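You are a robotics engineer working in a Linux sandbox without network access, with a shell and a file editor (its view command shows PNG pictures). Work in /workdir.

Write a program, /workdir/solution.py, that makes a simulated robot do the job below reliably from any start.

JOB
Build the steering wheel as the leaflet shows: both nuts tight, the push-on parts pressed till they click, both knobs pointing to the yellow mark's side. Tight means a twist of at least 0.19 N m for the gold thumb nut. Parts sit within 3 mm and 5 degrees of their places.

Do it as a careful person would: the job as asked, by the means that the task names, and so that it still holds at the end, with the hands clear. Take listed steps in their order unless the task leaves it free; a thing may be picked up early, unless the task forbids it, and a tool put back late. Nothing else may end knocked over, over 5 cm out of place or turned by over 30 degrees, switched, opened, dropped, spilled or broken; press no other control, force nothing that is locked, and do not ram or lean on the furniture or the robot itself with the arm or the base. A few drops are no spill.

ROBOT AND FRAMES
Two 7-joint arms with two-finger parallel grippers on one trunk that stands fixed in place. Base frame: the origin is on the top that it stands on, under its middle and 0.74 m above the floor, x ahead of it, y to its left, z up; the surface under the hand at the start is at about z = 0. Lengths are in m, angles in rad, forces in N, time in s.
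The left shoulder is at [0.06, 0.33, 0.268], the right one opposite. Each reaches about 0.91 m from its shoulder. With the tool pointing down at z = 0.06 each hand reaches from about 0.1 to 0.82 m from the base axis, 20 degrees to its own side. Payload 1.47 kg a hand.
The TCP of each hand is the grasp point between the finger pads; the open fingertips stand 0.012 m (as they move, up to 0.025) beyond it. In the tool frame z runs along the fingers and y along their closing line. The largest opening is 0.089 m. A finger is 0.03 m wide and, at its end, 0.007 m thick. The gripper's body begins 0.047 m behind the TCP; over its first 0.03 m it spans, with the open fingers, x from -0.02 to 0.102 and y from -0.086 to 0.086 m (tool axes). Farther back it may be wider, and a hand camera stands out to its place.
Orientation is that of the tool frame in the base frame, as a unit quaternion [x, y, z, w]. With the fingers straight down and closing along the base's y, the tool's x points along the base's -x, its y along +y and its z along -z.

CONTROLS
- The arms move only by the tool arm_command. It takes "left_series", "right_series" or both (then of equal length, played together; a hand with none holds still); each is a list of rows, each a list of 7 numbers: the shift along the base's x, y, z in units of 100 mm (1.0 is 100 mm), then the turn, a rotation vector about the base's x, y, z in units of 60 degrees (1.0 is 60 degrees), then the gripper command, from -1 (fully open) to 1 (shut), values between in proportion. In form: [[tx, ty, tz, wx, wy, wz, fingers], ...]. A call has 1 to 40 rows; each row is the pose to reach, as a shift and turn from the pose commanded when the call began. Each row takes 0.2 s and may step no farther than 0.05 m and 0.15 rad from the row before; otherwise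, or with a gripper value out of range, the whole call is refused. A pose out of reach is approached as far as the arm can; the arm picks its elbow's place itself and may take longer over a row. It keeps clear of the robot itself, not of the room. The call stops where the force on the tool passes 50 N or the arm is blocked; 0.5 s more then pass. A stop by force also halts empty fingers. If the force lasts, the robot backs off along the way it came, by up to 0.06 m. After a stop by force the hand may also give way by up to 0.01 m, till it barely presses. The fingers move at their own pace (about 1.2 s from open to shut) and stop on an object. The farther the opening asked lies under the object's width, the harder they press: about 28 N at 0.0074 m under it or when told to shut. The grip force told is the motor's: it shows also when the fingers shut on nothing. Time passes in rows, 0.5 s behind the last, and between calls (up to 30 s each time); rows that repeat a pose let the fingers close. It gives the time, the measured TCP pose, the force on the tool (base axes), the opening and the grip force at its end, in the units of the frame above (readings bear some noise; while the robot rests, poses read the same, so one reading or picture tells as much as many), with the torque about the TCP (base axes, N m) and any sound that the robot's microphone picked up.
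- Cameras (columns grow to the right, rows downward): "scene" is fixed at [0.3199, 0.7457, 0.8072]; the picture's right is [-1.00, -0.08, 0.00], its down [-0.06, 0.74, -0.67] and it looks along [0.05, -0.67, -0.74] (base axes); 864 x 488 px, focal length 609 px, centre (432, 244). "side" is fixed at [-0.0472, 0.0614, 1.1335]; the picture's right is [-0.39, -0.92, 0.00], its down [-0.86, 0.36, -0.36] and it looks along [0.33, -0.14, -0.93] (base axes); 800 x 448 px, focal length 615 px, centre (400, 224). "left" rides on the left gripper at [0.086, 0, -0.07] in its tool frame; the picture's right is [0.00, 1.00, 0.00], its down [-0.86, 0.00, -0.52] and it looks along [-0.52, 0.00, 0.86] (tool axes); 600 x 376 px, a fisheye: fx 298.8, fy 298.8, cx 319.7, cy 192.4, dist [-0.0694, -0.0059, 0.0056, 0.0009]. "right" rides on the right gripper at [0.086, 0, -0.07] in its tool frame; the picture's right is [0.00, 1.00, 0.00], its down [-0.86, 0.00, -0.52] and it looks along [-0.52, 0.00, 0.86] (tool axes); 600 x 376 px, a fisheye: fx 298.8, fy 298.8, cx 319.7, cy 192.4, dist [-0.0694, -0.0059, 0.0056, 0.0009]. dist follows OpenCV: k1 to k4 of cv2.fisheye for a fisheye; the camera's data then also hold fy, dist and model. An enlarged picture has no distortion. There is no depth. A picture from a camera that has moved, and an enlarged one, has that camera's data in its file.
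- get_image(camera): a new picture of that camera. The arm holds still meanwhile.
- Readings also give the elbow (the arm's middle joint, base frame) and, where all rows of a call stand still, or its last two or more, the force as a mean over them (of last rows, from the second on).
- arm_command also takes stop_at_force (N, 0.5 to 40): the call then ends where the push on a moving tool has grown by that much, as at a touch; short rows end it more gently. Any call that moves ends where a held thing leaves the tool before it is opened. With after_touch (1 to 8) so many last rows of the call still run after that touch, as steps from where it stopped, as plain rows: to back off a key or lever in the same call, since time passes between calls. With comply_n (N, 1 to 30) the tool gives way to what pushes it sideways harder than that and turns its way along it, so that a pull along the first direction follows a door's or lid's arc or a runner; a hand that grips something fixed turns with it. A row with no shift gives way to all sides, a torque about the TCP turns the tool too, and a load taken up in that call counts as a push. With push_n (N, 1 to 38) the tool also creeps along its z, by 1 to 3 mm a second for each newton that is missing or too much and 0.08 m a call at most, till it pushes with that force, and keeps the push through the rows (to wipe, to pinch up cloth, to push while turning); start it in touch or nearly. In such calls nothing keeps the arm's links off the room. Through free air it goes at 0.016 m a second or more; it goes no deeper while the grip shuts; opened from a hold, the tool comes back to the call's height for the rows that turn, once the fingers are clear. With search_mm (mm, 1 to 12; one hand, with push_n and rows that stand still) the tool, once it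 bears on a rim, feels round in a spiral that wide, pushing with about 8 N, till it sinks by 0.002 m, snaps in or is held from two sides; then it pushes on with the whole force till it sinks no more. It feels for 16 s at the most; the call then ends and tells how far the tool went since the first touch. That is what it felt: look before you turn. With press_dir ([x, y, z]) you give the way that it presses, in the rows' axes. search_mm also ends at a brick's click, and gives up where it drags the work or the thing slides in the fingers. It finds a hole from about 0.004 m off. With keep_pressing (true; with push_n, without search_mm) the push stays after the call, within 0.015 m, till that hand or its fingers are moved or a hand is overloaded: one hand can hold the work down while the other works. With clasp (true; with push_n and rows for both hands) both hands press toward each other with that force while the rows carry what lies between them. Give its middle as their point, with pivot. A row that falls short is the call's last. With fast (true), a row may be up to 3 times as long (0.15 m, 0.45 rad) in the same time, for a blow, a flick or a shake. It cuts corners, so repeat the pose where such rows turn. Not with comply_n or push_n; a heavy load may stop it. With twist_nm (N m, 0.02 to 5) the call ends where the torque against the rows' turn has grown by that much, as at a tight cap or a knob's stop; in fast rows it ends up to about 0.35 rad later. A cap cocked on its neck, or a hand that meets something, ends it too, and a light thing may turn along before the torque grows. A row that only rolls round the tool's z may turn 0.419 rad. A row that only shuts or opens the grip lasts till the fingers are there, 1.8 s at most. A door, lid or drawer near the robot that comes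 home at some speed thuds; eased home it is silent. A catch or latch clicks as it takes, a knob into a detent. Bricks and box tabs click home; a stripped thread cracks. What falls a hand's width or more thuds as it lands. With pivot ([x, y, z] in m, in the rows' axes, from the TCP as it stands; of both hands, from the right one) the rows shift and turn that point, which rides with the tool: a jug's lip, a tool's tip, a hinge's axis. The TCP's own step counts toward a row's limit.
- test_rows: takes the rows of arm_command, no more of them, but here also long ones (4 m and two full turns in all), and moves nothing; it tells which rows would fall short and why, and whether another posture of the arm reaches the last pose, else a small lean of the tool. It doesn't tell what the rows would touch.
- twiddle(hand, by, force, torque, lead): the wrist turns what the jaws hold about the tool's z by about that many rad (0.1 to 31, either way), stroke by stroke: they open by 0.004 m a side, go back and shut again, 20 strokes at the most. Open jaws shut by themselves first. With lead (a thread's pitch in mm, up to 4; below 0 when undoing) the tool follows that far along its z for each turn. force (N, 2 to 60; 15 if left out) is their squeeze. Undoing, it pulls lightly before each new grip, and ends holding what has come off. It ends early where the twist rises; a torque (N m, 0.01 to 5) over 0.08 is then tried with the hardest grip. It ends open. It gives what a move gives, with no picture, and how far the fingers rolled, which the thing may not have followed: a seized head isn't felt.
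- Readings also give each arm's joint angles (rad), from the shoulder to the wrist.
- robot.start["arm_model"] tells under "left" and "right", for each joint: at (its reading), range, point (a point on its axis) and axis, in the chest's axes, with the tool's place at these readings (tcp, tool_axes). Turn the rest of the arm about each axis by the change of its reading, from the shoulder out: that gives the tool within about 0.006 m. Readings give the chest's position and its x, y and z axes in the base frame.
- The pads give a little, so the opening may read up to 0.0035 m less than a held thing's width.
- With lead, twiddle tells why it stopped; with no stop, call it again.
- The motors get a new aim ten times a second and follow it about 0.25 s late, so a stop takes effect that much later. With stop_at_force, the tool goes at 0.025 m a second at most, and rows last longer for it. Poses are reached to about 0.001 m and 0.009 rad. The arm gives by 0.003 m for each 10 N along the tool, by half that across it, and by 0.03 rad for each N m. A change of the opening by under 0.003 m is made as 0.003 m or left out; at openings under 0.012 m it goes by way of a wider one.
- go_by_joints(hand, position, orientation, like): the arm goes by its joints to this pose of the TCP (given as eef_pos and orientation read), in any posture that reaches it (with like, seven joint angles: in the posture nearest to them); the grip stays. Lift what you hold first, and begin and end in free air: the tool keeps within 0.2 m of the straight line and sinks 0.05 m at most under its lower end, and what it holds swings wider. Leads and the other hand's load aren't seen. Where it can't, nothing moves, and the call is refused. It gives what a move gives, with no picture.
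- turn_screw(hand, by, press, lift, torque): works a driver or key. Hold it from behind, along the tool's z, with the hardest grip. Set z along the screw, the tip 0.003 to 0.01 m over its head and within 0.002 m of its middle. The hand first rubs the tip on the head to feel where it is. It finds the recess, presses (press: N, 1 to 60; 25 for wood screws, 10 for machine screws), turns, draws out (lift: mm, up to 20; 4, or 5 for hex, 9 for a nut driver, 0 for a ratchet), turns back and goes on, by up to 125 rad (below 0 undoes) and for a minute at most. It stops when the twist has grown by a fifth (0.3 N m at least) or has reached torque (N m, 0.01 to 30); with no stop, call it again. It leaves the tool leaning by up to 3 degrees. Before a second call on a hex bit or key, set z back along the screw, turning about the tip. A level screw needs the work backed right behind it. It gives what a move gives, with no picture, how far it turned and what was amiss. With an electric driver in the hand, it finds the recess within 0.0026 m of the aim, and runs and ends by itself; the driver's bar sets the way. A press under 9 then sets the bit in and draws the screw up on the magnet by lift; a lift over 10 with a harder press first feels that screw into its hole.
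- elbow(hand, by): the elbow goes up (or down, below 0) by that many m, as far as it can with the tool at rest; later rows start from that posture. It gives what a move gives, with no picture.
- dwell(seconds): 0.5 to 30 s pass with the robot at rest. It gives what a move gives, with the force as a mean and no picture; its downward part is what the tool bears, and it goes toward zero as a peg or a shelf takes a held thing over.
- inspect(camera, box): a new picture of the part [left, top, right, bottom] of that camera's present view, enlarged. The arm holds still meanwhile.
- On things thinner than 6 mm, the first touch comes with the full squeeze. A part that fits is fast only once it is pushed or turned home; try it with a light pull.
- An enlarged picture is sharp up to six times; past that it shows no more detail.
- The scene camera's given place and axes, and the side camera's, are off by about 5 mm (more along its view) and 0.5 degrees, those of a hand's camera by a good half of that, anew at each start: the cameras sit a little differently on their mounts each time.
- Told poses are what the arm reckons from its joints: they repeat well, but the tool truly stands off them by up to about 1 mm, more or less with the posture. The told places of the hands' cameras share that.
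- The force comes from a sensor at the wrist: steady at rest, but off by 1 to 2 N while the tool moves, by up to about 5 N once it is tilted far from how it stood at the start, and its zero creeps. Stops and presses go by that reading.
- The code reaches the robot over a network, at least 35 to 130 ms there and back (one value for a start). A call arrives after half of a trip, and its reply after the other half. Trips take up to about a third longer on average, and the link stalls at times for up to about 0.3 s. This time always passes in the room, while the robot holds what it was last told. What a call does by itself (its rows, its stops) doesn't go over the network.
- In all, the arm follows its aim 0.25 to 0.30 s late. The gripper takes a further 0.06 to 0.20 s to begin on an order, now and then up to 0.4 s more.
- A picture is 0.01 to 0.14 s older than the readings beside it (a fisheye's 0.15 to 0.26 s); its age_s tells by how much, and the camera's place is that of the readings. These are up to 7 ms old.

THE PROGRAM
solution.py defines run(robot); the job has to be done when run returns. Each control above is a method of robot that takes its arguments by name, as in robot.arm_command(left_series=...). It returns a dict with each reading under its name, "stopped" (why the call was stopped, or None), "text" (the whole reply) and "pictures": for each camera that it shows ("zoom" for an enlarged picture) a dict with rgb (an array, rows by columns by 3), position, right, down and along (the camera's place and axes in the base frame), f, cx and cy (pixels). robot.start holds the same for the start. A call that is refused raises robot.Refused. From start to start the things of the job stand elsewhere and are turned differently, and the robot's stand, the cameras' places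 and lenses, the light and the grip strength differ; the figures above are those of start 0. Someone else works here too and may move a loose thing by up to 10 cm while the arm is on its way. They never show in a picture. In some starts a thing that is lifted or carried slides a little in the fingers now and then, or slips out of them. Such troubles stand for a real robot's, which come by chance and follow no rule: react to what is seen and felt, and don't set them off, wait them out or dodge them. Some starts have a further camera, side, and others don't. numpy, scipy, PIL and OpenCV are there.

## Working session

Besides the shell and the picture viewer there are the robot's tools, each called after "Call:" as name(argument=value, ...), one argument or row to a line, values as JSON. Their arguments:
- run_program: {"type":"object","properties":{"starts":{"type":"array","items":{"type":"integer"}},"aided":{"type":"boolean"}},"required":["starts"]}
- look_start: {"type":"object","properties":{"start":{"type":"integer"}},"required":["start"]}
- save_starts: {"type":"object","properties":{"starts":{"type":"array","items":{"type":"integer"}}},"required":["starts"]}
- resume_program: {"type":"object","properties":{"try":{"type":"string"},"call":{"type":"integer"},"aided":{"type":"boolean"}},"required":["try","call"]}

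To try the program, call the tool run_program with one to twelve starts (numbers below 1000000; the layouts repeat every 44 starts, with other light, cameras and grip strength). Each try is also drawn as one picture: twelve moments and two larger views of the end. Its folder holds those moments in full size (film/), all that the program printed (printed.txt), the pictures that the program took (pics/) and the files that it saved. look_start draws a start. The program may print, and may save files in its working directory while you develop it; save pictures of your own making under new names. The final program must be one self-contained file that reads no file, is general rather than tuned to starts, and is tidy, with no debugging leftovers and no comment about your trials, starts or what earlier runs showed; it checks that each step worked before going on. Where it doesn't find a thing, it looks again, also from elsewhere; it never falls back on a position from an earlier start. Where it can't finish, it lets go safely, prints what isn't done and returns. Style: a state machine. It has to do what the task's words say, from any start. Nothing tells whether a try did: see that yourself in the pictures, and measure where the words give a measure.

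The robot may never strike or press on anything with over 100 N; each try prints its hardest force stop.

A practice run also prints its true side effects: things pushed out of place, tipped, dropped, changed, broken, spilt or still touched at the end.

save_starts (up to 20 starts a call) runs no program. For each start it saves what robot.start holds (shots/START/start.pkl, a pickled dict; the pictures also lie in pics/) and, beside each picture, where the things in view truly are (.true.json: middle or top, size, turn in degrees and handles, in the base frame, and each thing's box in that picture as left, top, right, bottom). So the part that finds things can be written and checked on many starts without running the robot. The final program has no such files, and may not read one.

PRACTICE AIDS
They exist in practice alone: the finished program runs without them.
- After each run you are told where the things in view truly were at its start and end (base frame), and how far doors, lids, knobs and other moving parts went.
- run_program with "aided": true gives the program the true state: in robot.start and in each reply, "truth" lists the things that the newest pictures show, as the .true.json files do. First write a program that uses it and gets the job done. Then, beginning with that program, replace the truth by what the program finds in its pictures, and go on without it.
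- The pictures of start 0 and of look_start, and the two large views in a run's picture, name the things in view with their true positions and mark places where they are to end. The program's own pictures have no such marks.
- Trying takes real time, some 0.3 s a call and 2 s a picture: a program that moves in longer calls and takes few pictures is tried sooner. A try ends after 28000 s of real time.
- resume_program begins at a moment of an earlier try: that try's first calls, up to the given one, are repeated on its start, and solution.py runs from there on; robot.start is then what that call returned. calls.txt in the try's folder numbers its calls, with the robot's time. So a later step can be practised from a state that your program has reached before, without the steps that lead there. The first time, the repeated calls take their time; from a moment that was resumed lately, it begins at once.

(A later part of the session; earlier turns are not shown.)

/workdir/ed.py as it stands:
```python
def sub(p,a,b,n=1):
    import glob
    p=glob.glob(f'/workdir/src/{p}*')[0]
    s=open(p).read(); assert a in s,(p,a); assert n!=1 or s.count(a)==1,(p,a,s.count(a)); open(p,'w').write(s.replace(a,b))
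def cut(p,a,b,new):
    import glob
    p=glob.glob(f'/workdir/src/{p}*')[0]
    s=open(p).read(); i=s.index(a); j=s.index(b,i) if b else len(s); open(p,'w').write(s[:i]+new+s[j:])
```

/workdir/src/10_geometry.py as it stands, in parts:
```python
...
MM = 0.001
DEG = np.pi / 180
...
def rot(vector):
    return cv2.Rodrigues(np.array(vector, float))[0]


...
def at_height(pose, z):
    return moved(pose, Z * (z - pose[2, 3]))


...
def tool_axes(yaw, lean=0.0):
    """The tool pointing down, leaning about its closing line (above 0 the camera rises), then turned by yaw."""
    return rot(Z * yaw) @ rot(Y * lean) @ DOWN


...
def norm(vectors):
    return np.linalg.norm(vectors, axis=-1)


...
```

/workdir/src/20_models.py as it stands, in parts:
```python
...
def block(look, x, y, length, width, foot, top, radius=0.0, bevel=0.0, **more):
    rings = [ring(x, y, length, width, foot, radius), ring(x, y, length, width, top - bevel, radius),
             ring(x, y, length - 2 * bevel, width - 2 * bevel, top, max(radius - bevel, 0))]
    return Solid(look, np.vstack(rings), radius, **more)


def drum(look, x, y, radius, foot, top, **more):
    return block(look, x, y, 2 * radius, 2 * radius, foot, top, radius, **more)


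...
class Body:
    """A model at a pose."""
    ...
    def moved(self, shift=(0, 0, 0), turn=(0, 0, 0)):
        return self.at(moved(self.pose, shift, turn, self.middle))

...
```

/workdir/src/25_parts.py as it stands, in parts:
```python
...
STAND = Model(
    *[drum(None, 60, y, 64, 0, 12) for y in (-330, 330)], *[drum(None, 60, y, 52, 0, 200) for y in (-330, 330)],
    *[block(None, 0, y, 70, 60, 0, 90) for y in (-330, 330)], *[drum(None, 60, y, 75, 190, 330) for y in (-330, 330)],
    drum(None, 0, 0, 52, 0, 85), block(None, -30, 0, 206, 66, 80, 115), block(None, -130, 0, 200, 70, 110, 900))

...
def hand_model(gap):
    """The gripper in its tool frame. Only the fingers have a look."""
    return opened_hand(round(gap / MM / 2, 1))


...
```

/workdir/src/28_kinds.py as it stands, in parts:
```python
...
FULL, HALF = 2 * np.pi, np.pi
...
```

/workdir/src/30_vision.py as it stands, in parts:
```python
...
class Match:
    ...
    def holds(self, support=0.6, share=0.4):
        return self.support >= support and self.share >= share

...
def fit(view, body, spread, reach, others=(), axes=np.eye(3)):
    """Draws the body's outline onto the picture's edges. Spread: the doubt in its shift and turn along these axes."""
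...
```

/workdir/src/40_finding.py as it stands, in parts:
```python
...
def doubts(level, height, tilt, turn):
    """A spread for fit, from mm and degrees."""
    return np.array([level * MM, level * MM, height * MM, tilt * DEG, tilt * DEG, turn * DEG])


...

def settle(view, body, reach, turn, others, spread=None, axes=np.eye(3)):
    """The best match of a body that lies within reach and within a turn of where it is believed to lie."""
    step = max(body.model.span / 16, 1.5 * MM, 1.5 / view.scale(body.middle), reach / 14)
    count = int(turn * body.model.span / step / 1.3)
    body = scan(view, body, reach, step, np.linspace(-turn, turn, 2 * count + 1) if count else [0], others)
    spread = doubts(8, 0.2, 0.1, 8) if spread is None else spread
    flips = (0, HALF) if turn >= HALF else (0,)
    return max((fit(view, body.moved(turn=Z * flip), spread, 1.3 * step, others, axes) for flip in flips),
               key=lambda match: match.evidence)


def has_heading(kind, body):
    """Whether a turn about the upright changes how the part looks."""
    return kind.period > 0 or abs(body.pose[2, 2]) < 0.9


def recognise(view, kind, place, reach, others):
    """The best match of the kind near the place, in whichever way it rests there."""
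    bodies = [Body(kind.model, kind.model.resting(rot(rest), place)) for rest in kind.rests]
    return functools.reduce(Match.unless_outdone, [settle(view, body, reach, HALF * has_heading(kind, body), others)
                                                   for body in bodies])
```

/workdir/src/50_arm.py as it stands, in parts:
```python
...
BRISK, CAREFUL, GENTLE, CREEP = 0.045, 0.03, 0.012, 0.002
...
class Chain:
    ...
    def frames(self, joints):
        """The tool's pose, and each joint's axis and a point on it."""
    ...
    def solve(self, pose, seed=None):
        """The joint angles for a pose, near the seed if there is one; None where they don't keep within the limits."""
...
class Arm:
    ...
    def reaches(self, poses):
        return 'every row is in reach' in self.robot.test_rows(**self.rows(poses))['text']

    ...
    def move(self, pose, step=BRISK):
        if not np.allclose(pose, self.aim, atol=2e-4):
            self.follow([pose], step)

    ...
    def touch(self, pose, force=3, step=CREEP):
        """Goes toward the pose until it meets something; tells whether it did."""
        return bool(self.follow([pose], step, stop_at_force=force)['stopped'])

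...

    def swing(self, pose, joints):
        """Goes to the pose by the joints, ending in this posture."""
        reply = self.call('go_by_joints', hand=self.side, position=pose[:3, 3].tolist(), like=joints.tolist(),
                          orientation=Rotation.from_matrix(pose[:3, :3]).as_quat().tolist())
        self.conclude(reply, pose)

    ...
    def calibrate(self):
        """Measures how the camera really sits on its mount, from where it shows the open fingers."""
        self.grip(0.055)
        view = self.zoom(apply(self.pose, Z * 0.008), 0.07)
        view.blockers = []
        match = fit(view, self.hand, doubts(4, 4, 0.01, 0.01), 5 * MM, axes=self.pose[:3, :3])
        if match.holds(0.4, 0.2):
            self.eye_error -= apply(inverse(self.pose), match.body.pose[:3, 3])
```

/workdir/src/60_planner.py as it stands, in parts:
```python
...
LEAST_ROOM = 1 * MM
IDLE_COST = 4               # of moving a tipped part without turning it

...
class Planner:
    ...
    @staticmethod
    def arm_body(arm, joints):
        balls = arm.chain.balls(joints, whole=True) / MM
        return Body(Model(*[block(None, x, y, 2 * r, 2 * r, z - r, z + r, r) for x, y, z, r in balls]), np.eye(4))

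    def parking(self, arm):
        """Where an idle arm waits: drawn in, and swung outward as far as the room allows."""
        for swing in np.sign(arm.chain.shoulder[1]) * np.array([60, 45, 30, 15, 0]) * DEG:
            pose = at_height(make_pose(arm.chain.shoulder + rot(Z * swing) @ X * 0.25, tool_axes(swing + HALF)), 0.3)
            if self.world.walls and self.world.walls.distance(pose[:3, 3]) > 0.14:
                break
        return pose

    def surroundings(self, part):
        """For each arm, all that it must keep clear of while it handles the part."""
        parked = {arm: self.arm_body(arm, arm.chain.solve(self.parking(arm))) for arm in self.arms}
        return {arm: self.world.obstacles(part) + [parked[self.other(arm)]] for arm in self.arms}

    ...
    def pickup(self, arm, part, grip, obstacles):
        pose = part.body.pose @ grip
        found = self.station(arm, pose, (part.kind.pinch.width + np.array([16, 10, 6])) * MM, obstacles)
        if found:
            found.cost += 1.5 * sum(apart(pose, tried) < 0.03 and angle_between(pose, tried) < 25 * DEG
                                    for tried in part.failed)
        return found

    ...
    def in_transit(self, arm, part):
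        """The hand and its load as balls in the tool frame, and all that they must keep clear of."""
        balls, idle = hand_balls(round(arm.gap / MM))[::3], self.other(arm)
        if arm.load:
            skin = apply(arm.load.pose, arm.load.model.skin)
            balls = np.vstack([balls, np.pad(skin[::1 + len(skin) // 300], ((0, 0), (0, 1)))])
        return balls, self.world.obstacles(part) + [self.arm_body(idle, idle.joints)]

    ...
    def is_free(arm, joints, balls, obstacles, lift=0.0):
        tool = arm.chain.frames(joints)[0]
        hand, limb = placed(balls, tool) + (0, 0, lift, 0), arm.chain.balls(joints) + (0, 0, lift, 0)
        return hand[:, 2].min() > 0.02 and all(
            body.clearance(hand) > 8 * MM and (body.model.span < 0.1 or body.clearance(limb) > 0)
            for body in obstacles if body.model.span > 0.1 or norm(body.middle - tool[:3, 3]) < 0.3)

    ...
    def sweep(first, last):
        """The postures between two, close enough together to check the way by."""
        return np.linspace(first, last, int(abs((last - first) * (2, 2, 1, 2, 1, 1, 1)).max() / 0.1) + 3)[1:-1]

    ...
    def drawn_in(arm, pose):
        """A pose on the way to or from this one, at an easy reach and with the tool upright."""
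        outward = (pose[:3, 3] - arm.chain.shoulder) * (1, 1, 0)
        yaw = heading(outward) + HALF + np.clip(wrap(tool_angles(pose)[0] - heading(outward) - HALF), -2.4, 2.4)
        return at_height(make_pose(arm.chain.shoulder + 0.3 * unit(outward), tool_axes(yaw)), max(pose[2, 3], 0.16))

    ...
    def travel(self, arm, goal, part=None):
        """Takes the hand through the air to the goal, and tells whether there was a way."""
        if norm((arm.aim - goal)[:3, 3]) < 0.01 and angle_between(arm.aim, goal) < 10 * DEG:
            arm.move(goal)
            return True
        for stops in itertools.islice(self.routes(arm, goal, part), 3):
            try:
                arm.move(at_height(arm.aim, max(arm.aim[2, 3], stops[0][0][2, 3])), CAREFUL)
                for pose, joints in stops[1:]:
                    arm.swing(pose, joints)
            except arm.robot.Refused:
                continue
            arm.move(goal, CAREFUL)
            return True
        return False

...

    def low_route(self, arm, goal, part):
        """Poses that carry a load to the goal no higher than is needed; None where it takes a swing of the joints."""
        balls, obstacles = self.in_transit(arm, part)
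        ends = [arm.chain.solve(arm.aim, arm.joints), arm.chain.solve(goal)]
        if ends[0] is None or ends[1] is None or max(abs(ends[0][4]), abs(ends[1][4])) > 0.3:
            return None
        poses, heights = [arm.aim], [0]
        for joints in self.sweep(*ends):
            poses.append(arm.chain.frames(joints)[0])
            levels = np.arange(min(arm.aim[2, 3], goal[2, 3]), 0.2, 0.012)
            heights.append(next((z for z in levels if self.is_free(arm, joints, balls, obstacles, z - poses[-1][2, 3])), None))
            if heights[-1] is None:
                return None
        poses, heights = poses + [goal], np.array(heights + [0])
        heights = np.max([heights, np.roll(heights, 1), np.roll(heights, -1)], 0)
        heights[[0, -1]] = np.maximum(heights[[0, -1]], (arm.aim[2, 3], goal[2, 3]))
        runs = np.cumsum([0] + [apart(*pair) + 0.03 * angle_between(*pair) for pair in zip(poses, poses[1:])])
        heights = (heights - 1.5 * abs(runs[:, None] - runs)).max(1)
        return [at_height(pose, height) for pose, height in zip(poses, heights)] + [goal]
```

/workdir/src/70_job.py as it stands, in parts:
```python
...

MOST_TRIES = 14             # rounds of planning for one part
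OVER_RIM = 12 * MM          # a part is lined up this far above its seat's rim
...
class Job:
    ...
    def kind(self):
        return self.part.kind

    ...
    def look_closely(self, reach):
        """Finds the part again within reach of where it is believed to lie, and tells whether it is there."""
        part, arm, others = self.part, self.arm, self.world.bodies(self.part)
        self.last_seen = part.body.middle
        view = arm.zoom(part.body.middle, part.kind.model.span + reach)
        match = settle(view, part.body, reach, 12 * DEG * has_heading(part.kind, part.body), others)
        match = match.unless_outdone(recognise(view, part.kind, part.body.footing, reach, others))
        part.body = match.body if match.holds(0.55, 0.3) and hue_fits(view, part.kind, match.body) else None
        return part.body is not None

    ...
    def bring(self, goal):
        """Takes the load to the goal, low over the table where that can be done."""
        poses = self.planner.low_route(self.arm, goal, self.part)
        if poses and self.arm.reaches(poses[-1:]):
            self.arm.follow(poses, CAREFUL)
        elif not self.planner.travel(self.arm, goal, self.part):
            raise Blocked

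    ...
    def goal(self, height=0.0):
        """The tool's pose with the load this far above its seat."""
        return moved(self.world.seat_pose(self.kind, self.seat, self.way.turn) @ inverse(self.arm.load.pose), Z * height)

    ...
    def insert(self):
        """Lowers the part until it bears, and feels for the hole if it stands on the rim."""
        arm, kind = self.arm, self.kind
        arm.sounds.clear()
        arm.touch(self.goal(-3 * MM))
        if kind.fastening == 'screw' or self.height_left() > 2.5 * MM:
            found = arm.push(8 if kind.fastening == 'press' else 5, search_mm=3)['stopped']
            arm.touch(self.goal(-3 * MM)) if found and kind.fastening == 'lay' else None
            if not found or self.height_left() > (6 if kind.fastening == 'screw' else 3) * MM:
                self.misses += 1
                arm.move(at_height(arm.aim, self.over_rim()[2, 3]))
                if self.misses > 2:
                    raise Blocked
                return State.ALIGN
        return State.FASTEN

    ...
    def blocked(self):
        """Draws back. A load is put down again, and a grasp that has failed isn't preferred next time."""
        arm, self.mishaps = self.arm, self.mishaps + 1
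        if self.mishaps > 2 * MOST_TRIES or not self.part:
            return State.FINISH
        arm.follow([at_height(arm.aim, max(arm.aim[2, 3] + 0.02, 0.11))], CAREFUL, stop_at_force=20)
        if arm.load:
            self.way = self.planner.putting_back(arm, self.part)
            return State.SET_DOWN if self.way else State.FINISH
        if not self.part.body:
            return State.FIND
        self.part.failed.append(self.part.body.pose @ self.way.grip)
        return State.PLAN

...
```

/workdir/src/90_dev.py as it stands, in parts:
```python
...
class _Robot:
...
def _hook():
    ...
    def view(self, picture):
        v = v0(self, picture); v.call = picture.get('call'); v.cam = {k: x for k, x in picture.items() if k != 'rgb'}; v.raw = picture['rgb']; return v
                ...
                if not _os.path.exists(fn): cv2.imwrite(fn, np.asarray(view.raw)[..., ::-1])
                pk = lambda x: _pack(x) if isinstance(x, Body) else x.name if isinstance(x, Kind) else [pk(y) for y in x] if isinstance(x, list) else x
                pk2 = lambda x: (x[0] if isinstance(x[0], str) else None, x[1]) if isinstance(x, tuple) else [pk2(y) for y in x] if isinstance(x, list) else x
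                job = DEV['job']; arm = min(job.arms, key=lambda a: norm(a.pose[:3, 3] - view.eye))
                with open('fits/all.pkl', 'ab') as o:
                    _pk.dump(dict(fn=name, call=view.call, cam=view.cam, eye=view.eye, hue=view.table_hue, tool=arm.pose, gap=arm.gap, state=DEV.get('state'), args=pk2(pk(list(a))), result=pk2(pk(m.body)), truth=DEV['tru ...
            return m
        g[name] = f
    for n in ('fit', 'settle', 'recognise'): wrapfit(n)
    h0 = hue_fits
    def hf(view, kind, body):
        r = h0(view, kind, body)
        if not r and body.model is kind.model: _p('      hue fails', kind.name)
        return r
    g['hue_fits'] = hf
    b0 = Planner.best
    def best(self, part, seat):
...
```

```bash
cd /workdir && cat ed.py build.sh lg.sh && cat t_plan.py && ./lg.sh 023_start0 "== PLAN light" 40 210
```

```text
def sub(p,a,b,n=1):
    import glob
    p=glob.glob(f'/workdir/src/{p}*')[0]
    s=open(p).read(); assert a in s,(p,a); assert n!=1 or s.count(a)==1,(p,a,s.count(a)); open(p,'w').write(s.replace(a,b))
def cut(p,a,b,new):
    import glob
    p=glob.glob(f'/workdir/src/{p}*')[0]
    s=open(p).read(); i=s.index(a); j=s.index(b,i) if b else len(s); open(p,'w').write(s[:i]+new+s[j:])
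#!/bin/bash
# build.sh final | dev [extra.py]
cd /workdir
if [ "$1" = final ]; then cat src/[1-8]*.py > solution.py; else cat src/[1-9]*.py $2 > solution.py; fi
python3 -c "import solution" && wc -l solution.py
#!/bin/bash
# lg.sh run pattern-from [n lines] [width]
awk -v p="$2" '$0~p{f=1} f' /workdir/runs/$1/log.txt | sed -E 's/ q\[[^]]*\]//; s/ +/ /g; s/\[ /[/g; s/stopped in row [0-9]+ \([a-z]+ hand\):/STOP/; s/the force on the tool changed.*/touch/; s/; the commanded.*//; s/(left|right) joints allow[^]]*\]//; s/arm_/a/; s/stop_at_force/sf/' | head -${3:-80} | cut -c1-${4:-170}
from t_leads import *
class Fake:
    def __init__(s,st): s.start=st
def setup(s):
    st=load(f'shots/{s}/start.pkl'); T=truth(s); w=World(); w.wheel=twheel(T); w.leaflet=tleaf(T)
    loc=apply(inverse(w.wheel.pose),np.dstack([FLOOR,FLOOR[...,0]*0])); w.add_table((abs(loc[...,0])<.65)&(abs(loc[...,1])<.415))
    for k in KINDS:
        for p,t in zip(w.missing(k),[t for t in T if NAMES[k.name] in t['name']]): p.body=tbody(t,k)
    rd=dict(st); r=Fake(st); arms=[Arm(r,rd,h) for h in('left','right')]
    return w,arms,Planner(w,arms)
def desc(g,p):
    P=p.body.pose@g.grip; y,l=tool_angles(P); y2,l2=tool_angles(g.goal)
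    return f"{g.arm.side[0]} c{g.cost:.1f} op{(g.opening*1e3-p.kind.pinch.width)/2:.0f} d{norm(P[:2,3]-g.arm.chain.shoulder[:2]):.2f} lean {l/DEG:.0f}>{l2/DEG:.0f}"
if __name__=='__main__':
  for s in map(int,sys.argv[1:]):
    w,arms,pl=setup(s); t0=time.time(); out=[]
    for k in KINDS:
        for seat in k.seats:
            p=min([p for p in w.parts if p.kind is k and not p.seat],key=lambda p:apart(p.body.pose,w.seat_pose(k,seat)))
            for it in range(3):
                t1=time.time(); g=pl.best(p,seat); dt=time.time()-t1
                if not g: out.append(f'\n   NONE {k.name} {p.body.middle} {dt:.1f}s'); break
                if g.turn is not None:
                    if g.cost>3 or dt>6 or len(sys.argv)==2: out.append(f'\n   mount {k.name} {desc(g,p)} {dt:.1f}s')
                    break
                out.append(f'\n   shift {k.name} {p.body.middle} {desc(g,p)} {dt:.1f}s')
                P=g.goal@inverse(g.grip); b=Body(k.model,P)
                if b.tilt<40*DEG: P=k.model.resting(rot(Z*heading(P[:3,0])),b.middle*(1,1,0))
                p.body=Body(k.model,P)
            p.seat=seat; p.body=None
    print(s,'%.0fs'%(time.time()-t0),*out,flush=True)
== PLAN light bar (0, 44) t95 real 243
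 plan right cost 4.5 turn None open 72 from [178.9 0. ] to [199.9 -0.1 23.3] [-151.1 0. ] 0.3s
== APPROACH light bar (0, 44) t95 real 243
 85 t98 go_b0 l [184.6 546.8 300. ] y-120.1 l-0.1 g50.0 F[0.2 -0.2 0.2] 
 86 t101 go_b0 r [482.9 -42.6 112.5] y178.7 l-0.3 g54.8 F[-0.1 0.4 0.1] 
 87 t102 a1 r [483.4 -42.3 113.6] y178.7 l0.2 g72.1 F[-0.3 0. -0.1] 
 settle #89 sh1.00 su0.62 ev55 light bar [485.1 -43.5 5.4] y89.4 t90.0 ERR [3.1 -0.5 -0.6] y0.4 T90
 recognise #89 sh1.00 su0.61 ev52 light bar [485.1 -43.5 5.4] y89.3 t90.0 ERR [3.1 -0.5 -0.6] y0.3 T90
 90 t106 a2 r [484.9 -43.6 58.1] y179.3 l-0.2 g72.1 F[0. -0.2 -0.1] 
 settle #92 sh1.00 su0.58 ev39 light bar [485.8 -42.6 5.3] y89.0 t90.0 ERR [3.8 0.4 -0.7] y0.0 T90
 recognise #92 sh1.00 su0.58 ev39 light bar [485.8 -42.6 5.3] y89.0 t90.0 ERR [3.8 0.4 -0.7] y0.0 T90
== GRASP light bar (0, 44) t107 real 267
 94 t109 a1 r [485.5 -42.9 49.1] y179.3 l-0.1 g72.1 F[0. 0.6 -0.1] 
 95 t111 a7 r [485.8 -42.8 22.6] y179.3 l-0.1 g72.1 F[-0.1 0.1 0. ] {'sf': 5} 
 96 t113 a1 r [485.6 -42.7 23.4] y179.0 l-0.1 g55.9 F[0. -0.1 0. ] 
 97 t114 a2 r [485.4 -42.6 43. ] y179.0 l-0.1 g55.9 F[0. -0.3 -0.1] 
== SET_DOWN light bar (0, 44) t114 real 280
 99 t118 a19 r [199.4 0.3 43.2] y-151.3 l0.1 g55.9 F[0.1 0. -0.1] 
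 100 t121 a9 r [200.3 0.6 24. ] y-151.3 l0.1 g55.9 F[0.2 -0.2 0.5] {'sf': 3}  STOP touch
 101 t122 a1 r [200.3 0.6 24. ] y-151.3 l0.1 g68.3 F[0.1 0.3 -0.1] 
 102 t124 a4 r [199.5 -0.7 114.5] y-151.3 l0.3 g68.3 F[0.1 -0.2 0. ] 
 settle #104 sh1.00 su0.60 ev49 light bar [199.4 -0.2 5.4] y118.6 t90.0 ERR [2.4 1.8 -0.6] y-0.4 T90
 recognise #104 sh1.00 su0.58 ev40 light bar [199.4 -0.2 5.4] y118.5 t90.0 ERR [2.4 1.8 -0.6] y-0.5 T90
== PLAN light bar (0, 44) t124 real 307
 plan right cost 1.9 turn None open 72 from [-151.4 -15. ] to [166.2 58.8 23.6] [28.6 60.8] 0.2s
== APPROACH light bar (0, 44) t124 real 308
 105 t129 go_b0 r [205.5 3.1 116.8] y-151.4 l-15.2 g68.3 F[0. 0.3 0.1] 
 106 t130 a1 r [205.6 3.1 116.8] y-151.4 l-15.2 g72.4 F[-0.1 0.1 0.1] 
 settle #108 sh1.00 su0.59 ev43 light bar [199.7 -0.5 5.4] y118.7 t90.0 ERR [2.7 1.5 -0.6] y-0.3 T90
 recognise #108 sh1.00 su0.59 ev44 light bar [199.7 -0.5 5.3] y118.7 t90.0 ERR [2.7 1.5 -0.7] y-0.3 T90
 109 t134 a2 r [206. 3.6 61.3] y-151.4 l-15.2 g72.4 F[-0.3 0.3 0.2] 
 settle #111 sh1.00 su0.41 ev-46 light bar [200.4 -0.3 5.3] y118.9 t90.0 ERR [3.4 1.7 -0.7] y-0.1 T90
 recognise #111 sh1.00 su0.42 ev-42 light bar [200.4 -0.3 5.3] y118.8 t90.0 ERR [3.4 1.7 -0.7] y-0.2 T90
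== FIND light bar (0, 44) t135 real 328
 settle #112 sh0.00 su0.00 ev0 leaflet [650.3 -69.4 132.7] y-90.0 t55.0 ERR [-1.7 4.6 -0.3] y-1.0 T0
 recognise #113 sh1.00 su0.50 ev1 light bar [200.3 0.3 5.4] y118.1 t90.0 ERR [3.3 2.3 -0.6] y-0.9 T90
 recognise #114 sh0.00 su0.00 ev0 light bar [339.3 -53.4 10.2] y47.4 t0.0 ERR [142.3 -51.4 4.2] y-71.6 T90
 115 t142 go_b0 r [259.4 16.4 360.8] y-120.0 l20.0 g72.4 F[-0.1 -0.2 -0.6] 
 settle #117 sh0.44 su0.83 ev440 leaflet [652. -70.4 132.7] y-89.1 t55.0
 recognise #118 sh1.00 su0.70 ev89 light bar [199.3 -0.4 5.5] y118.8 t90.0 ERR [2.3 1.6 -0.5] y-0.2 T90
```

```bash
cd /workdir && python3 rp.py 023_start0:92,111 023_start7:130,133 && cat rp.py | head -40
```

```text
from dev import *
import time
MOD={k.name:k.model for k in KINDS}; MOD.update(wheel=WHEEL,leaflet=LEAFLET,stand=STAND); KN={k.name:k for k in KINDS}
def recs(run):
    out=[]; f=open(f'runs/{run}/fits/all.pkl','rb')
    while True:
        try: r=pickle.load(f); r['run']=run; out.append(r)
        except EOFError: return out
def un(x):
    if isinstance(x,tuple): return Body(MOD[x[0]],x[1]) if x[0] else None
    if isinstance(x,list): return [y for y in map(un,x) if y is not None]
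    return KN[x] if isinstance(x,str) else x
def rview(r):
    p=dict(r['cam'],rgb=cv2.imread(f"runs/{r['run']}/fits/{r['call']:04d}.png")[...,::-1])
    return View(p,r['eye']-np.array(p['position']),[Body(hand_model(r['gap']),r['tool'])],r['hue'])
def redo(r): return getattr(S,r['fn'])(rview(r),*un(r['args']))
def others(r):
    a=un(r['args']); return next((x for x in a if isinstance(x,list)),[])
if __name__=='__main__':
    out=[]
    for a in sys.argv[1:]:
        run,calls=a.split(':'); R=recs(run)
        for c in map(int,calls.split(',')):
            rs=[r for r in R if r['call']==c and r['result'][0]]
            if not rs: out.append(cv2.resize(cv2.imread(glob.glob(f'runs/{run}/pics/{c:03d}_*.png')[0]),(600,600))); continue
            v=rview(rs[0]); out.append(cv2.resize(draw(v,[un(r['result']) for r in rs],others(rs[-1]),1,text=f"{run} {c} {rs[0]['state']}"),(600,600)))
    mont('v/a.png',out,min(3,len(out)))
```

View /workdir/v/a.png

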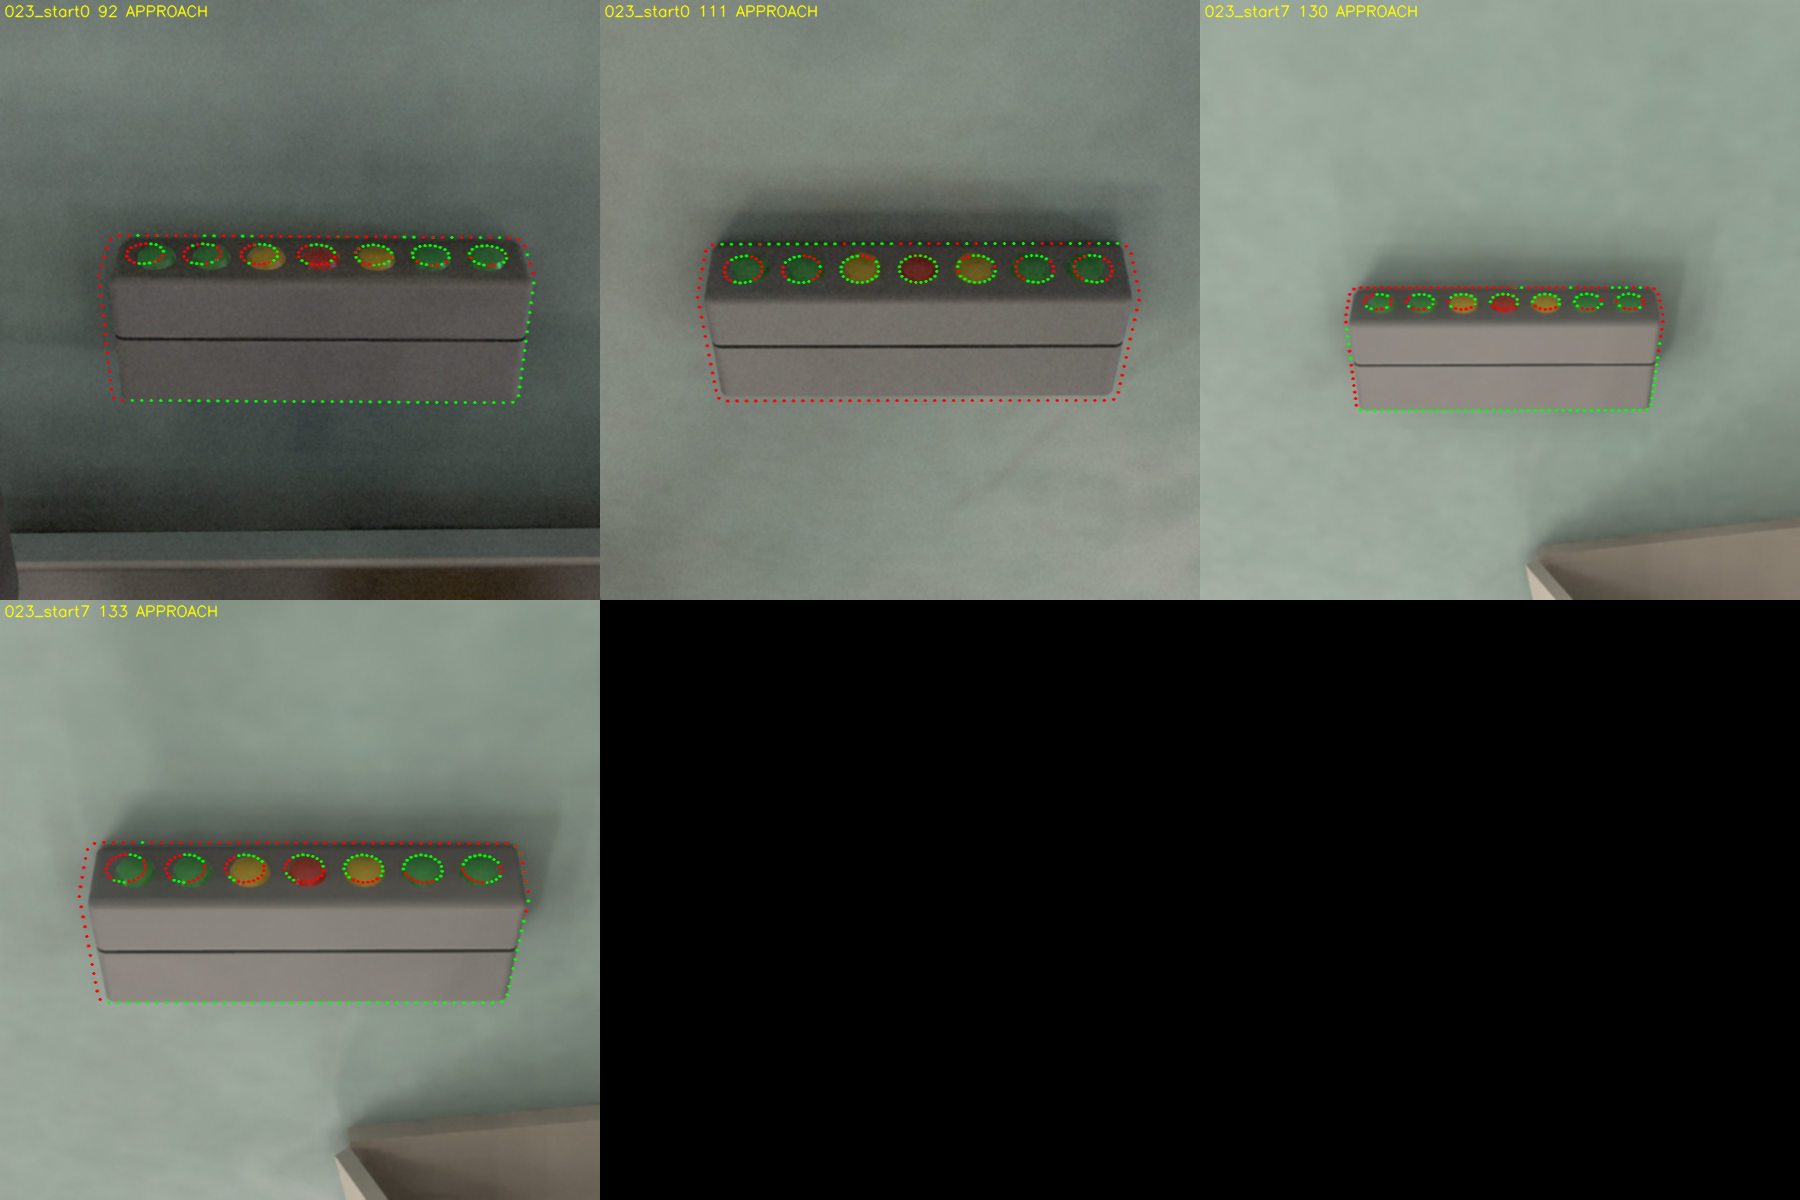

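```bash
cd /workdir && cat > e1.py <<'EOF'
from ed import *
sub('50',"match = fit(view, self.hand, doubts(4, 4, 0.01, 0.01), 5 * MM, axes=self.pose[:3, :3])",
 "hand = Body(hand_model(self.gap + 1 * MM), self.pose)\n        match = fit(view, hand, doubts(4, 4, 0.01, 0.01), 5 * MM, axes=self.pose[:3, :3])")
sub('40',"def settle(view, body, reach, turn, others, spread=None, axes=np.eye(3)):","def settle(view, body, reach, turn, others, spread, axes=np.eye(3)):")
sub('40',"    spread = doubts(8, 0.2, 0.1, 8) if spread is None else spread\n","")
sub('40',"def has_heading(",'''def locate(view, body, reach, turn, others):
    """The same for a body that rests at a known height, which tells its distance better than its apparent size."""
    match = settle(view, body, reach, turn, others, doubts(8, 2, 0.1, 8))
    sight = match.body.middle - view.eye
    return replace(match, body=match.body.moved(sight * (body.middle - match.body.middle)[2] / sight[2]))


def has_heading(''')
sub('40',"[settle(view, body, reach, HALF * has_heading(kind, body), others)","[locate(view, body, reach, HALF * has_heading(kind, body), others)")
sub('70',"match = settle(view, part.body, reach, 12 * DEG","match = locate(view, part.body, reach, 12 * DEG")
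sub('70',"match.holds(0.55, 0.3) and hue","match.holds(0.45, 0.3) and hue")
sub('90',"('fit', 'settle', 'recognise')","('fit', 'settle', 'locate', 'recognise')")
# the stand
sub('25',"""    *[drum(None, 60, y, 64, 0, 12) for y in (-330, 330)], *[drum(None, 60, y, 52, 0, 200) for y in (-330, 330)],
    *[block(None, 0, y, 70, 60, 0, 90) for y in (-330, 330)], *[drum(None, 60, y, 75, 190, 330) for y in (-330, 330)],
""","""    *[drum(None, 60, y, 68, 0, 330) for y in (-330, 330)], *[block(None, 0, y, 70, 60, 0, 90) for y in (-330, 330)],
""")
sub('60','''    def arm_body(arm, joints):
        balls = arm.chain.balls(joints, whole=True) / MM
''','''    def arm_body(arm, joints, margin=0.0):
        balls = (arm.chain.balls(joints, whole=True) + (0, 0, 0, margin)) / MM
''')
sub('60',"IDLE_COST = 4 ","BERTH = 0.06                # the arms keep this far from each other\nIDLE_COST = 4 ")
sub('60',"self.arm_body(arm, arm.chain.solve(self.parking(arm))) for","self.arm_body(arm, arm.chain.solve(self.parking(arm)), BERTH) for")
sub('60',"[self.arm_body(idle, idle.joints)]","[self.arm_body(idle, idle.joints, BERTH)]")
sub('60',"rot(Z * swing) @ X * 0.25, tool_axes(swing + HALF)), 0.3)","rot(Z * swing) @ X * 0.38, tool_axes(swing + HALF)), 0.3)")
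sub('60','"""Where an idle arm waits: drawn in, and swung outward as far as the room allows."""','"""Where an idle arm waits: raised, and swung outward as far as the room allows."""')
cut('60',"        for stops in itertools.islice(self.routes","    def low_route",'''        for height, postures in itertools.islice(self.routes(arm, goal, part), 3):
            try:
                arm.move(at_height(arm.aim, max(arm.aim[2, 3], height)), CAREFUL)
                for joints in postures:
                    arm.swing(joints)
            except arm.robot.Refused:
                continue
            arm.move(goal, CAREFUL)
            return True
        return False

    def routes(self, arm, goal, part):
        """Ways from the arm's place to over the goal: a height to rise to, and the postures to swing through from there."""
        balls, obstacles = self.in_transit(arm, part)
        for detours, height in itertools.product(((), (0,), (1,), (0, 1)), (0.08, 0.14, 0.19, 0.26, 0.36)):
            ends = [at_height(pose, max(pose[2, 3], height)) for pose in (arm.aim, goal)]
            joints = [arm.joints if height <= arm.aim[2, 3] else arm.chain.solve(ends[0], arm.joints)]
            joints += [arm.chain.solve(pose) for pose in [*[self.drawn_in(arm, ends[end]) for end in detours], ends[1]]]
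            legs = list(zip(joints, joints[1:]))
            if all(posture is not None for posture in joints) and all(
                    self.is_free(arm, posture, balls, obstacles) for leg in legs for posture in self.sweep(*leg)):
                yield height, [posture for leg in legs for posture in self.stages(arm, *leg)]

    def stages(self, arm, first, last):
        """The postures at which a swing has to stop, so that the tool keeps near to a straight line between them."""
        places = np.array([arm.chain.frames(joints)[0][:3, 3] for joints in np.linspace(first, last, 7)])
        stray = norm(places - np.linspace(places[0], places[-1], 7)).max()
        if stray < 0.12 and places[:, 2].min() > places[[0, -1], 2].min() - 0.03:
            return [last]
        return self.stages(arm, first, (first + last) / 2) + self.stages(arm, (first + last) / 2, last)

''')
sub('50','''    def swing(self, pose, joints):
        """Goes to the pose by the joints, ending in this posture."""
''','''    def swing(self, joints):
        """Goes by the joints to this posture."""
        pose = self.chain.frames(joints)[0]
''')
sub('60',"if ends[0] is None or ends[1] is None or max(abs(ends[0][4]), abs(ends[1][4])) > 0.3:","if ends[0] is None or ends[1] is None:")
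sub('70',"if poses and self.arm.reaches(poses[-1:]):","if poses and self.arm.reaches(poses[::-max(len(poses) // 8, 1)][::-1]):")
sub('70',"MOST_TRIES = 14 ","MOST_TRIES = 30 ")
sub('70',"self.mishaps > 2 * MOST_TRIES","self.mishaps > MOST_TRIES")
sub('70',"at_height(arm.aim, max(arm.aim[2, 3] + 0.02, 0.11))","at_height(arm.aim, max(arm.aim[2, 3], np.clip(arm.aim[2, 3] + 0.03, 0.11, 0.16)))")
sub('60',"found.cost += 1.5 * sum(","found.cost += 2.5 * sum(")
sub('70',"""            arm.touch(self.goal(-3 * MM)) if found and kind.fastening == 'lay' else None
""","""            if found and kind.fastening == 'lay':
                arm.touch(self.goal(-3 * MM))
""")
EOF
python3 e1.py && cat > x/quick.py <<'EOF'

MOST_TRIES = 8
EOF
./build.sh dev x/quick.py && cat dev.py | head -30 && (time python3 t_plan.py 9 10 13 14) 2>&1 | tail -40
```

```text
1869 solution.py
import sys,glob,pickle,json,numpy as np,cv2
np.set_printoptions(suppress=True,linewidth=200,precision=2)
import types
S=types.ModuleType('sol'); sys.modules['sol']=S
exec(compile(''.join(open(f).read() for f in sorted(glob.glob('/workdir/src/[1-8]*.py'))),'sol','exec'),S.__dict__)
globals().update({k:v for k,v in S.__dict__.items() if not k.startswith('__')})
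from mont import mont
from lib0 import truth
def load(f): return pickle.load(open(f,'rb'))
def toolpose(p):
    h=p['hand']; st=p['state']; return make_pose(st[h+'_eef_pos'],Rotation.from_quat(st[h+'_orientation']).as_matrix())
def draw(view,bodies,others=(),k=1.5,crop=None,text=None):
    im=cv2.resize((255*(view.rgb[...,::-1].clip(0,255)/255)**.65).astype(np.uint8),None,fx=k,fy=k,interpolation=cv2.INTER_CUBIC)
    for b in bodies:
        e=outline(view,b,[o for o in others if o is not b])
        if not len(e.points): continue
        fin=max(0.7*MM*view.scale(b.pose[:3,3]),1.6); o,st=trace(view,e,fin)
        for x,oo,ss in zip(view.project(e.points),o,st): cv2.circle(im,tuple(int(v) for v in ((x+.5)*k-.5)*16),12,(0,255,0) if abs(oo)<0.6*fin and ss>0.36 else (0,0,255),-1,cv2.LINE_AA,4)
    if crop:
        c=view.project(bodies[0].pose[:3,3])*k; r=int(crop*view.scale(bodies[0].pose[:3,3])*k); im=cv2.resize(cv2.getRectSubPix(im,(2*r,2*r),(float(c[0]),float(c[1]))),(450,450))
    if text: cv2.putText(im,text,(4,16),0,0.5,(0,255,255),1,cv2.LINE_AA)
    return im
def bundle(views,make,par,pose,fixed=(),shifts=None,reaches=(3,2,1.2,.8,.7,.7),viewsig=.4,posesig=(20,20,.01,.01,.01,50),others=None,dsig=3):
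    """joint fit of model dimensions, pose, a shared camera offset (shifts = tool axes per view) and per-view offsets"""
    from scipy.optimize import least_squares
    names=[k for k in par if k not in fixed]; m=len(names); nv=len(views); x=np.r_[[par[k] for k in names],np.zeros(9+3*nv)]; x0=x.copy()
    def un(x):
        P=dict(par); P.update(zip(names,x[:m])); M=moved(pose,x[m:m+3]*MM,x[m+3:m+6]*MM)
        return make(type('o',(),P)),P,[moved(M,-(x[m+9+3*v:m+12+3*v]+(shifts[v]@x[m+6:m+9] if shifts else 0))*MM) for v in range(nv)],M
    for it,reach in enumerate(reaches):
9 2s 
   shift light bar [0.14 0.17 0.01] l c5.9 op8 d0.18 lean 15>15 0.2s 
   shift light bar [ 0.15 -0.08  0.01] r c1.4 op8 d0.28 lean -30>53 0.2s 
   NONE display [0.17 0.3  0.01] 0.2s 
   shift hand grip [ 0.26 -0.31  0.01] r c0.5 op8 d0.21 lean -30>-30 0.2s
10 6s 
   shift light bar [0.31 0.15 0.01] l c4.6 op8 d0.31 lean -0>-0 0.2s 
   shift light bar [0.2  0.07 0.01] l c1.3 op8 d0.30 lean -35>48 0.2s 
   NONE display [0.13 0.22 0.01] 0.2s 
   shift red cap [ 0.67 -0.27  0.01] r c1.1 op8 d0.61 lean 45>45 1.4s 
   shift green cap [ 0.2  -0.26  0.01] r c1.1 op8 d0.16 lean -30>-30 1.8s
13 2s 
   shift light bar [0.22 0.5  0.01] l c4.8 op8 d0.23 lean -15>-15 0.3s 
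   shift light bar [0.2  0.57 0.01] l c2.2 op8 d0.28 lean -15>61 0.2s 
   mount light bar l c3.1 op8 d0.28 lean -0>-0 0.1s
14 4s 
   shift light bar [0.59 0.34 0.01] l c1.6 op8 d0.53 lean -35>48 0.2s 
   shift green cap [ 0.07 -0.2   0.01] r c1.3 op8 d0.13 lean -30>-30 1.8s 
   shift blue cap [ 0.23 -0.41  0.01] r c1.0 op8 d0.19 lean -30>-30 0.8s

real	0m15.714s
user	0m14.804s
sys	0m0.133s
```

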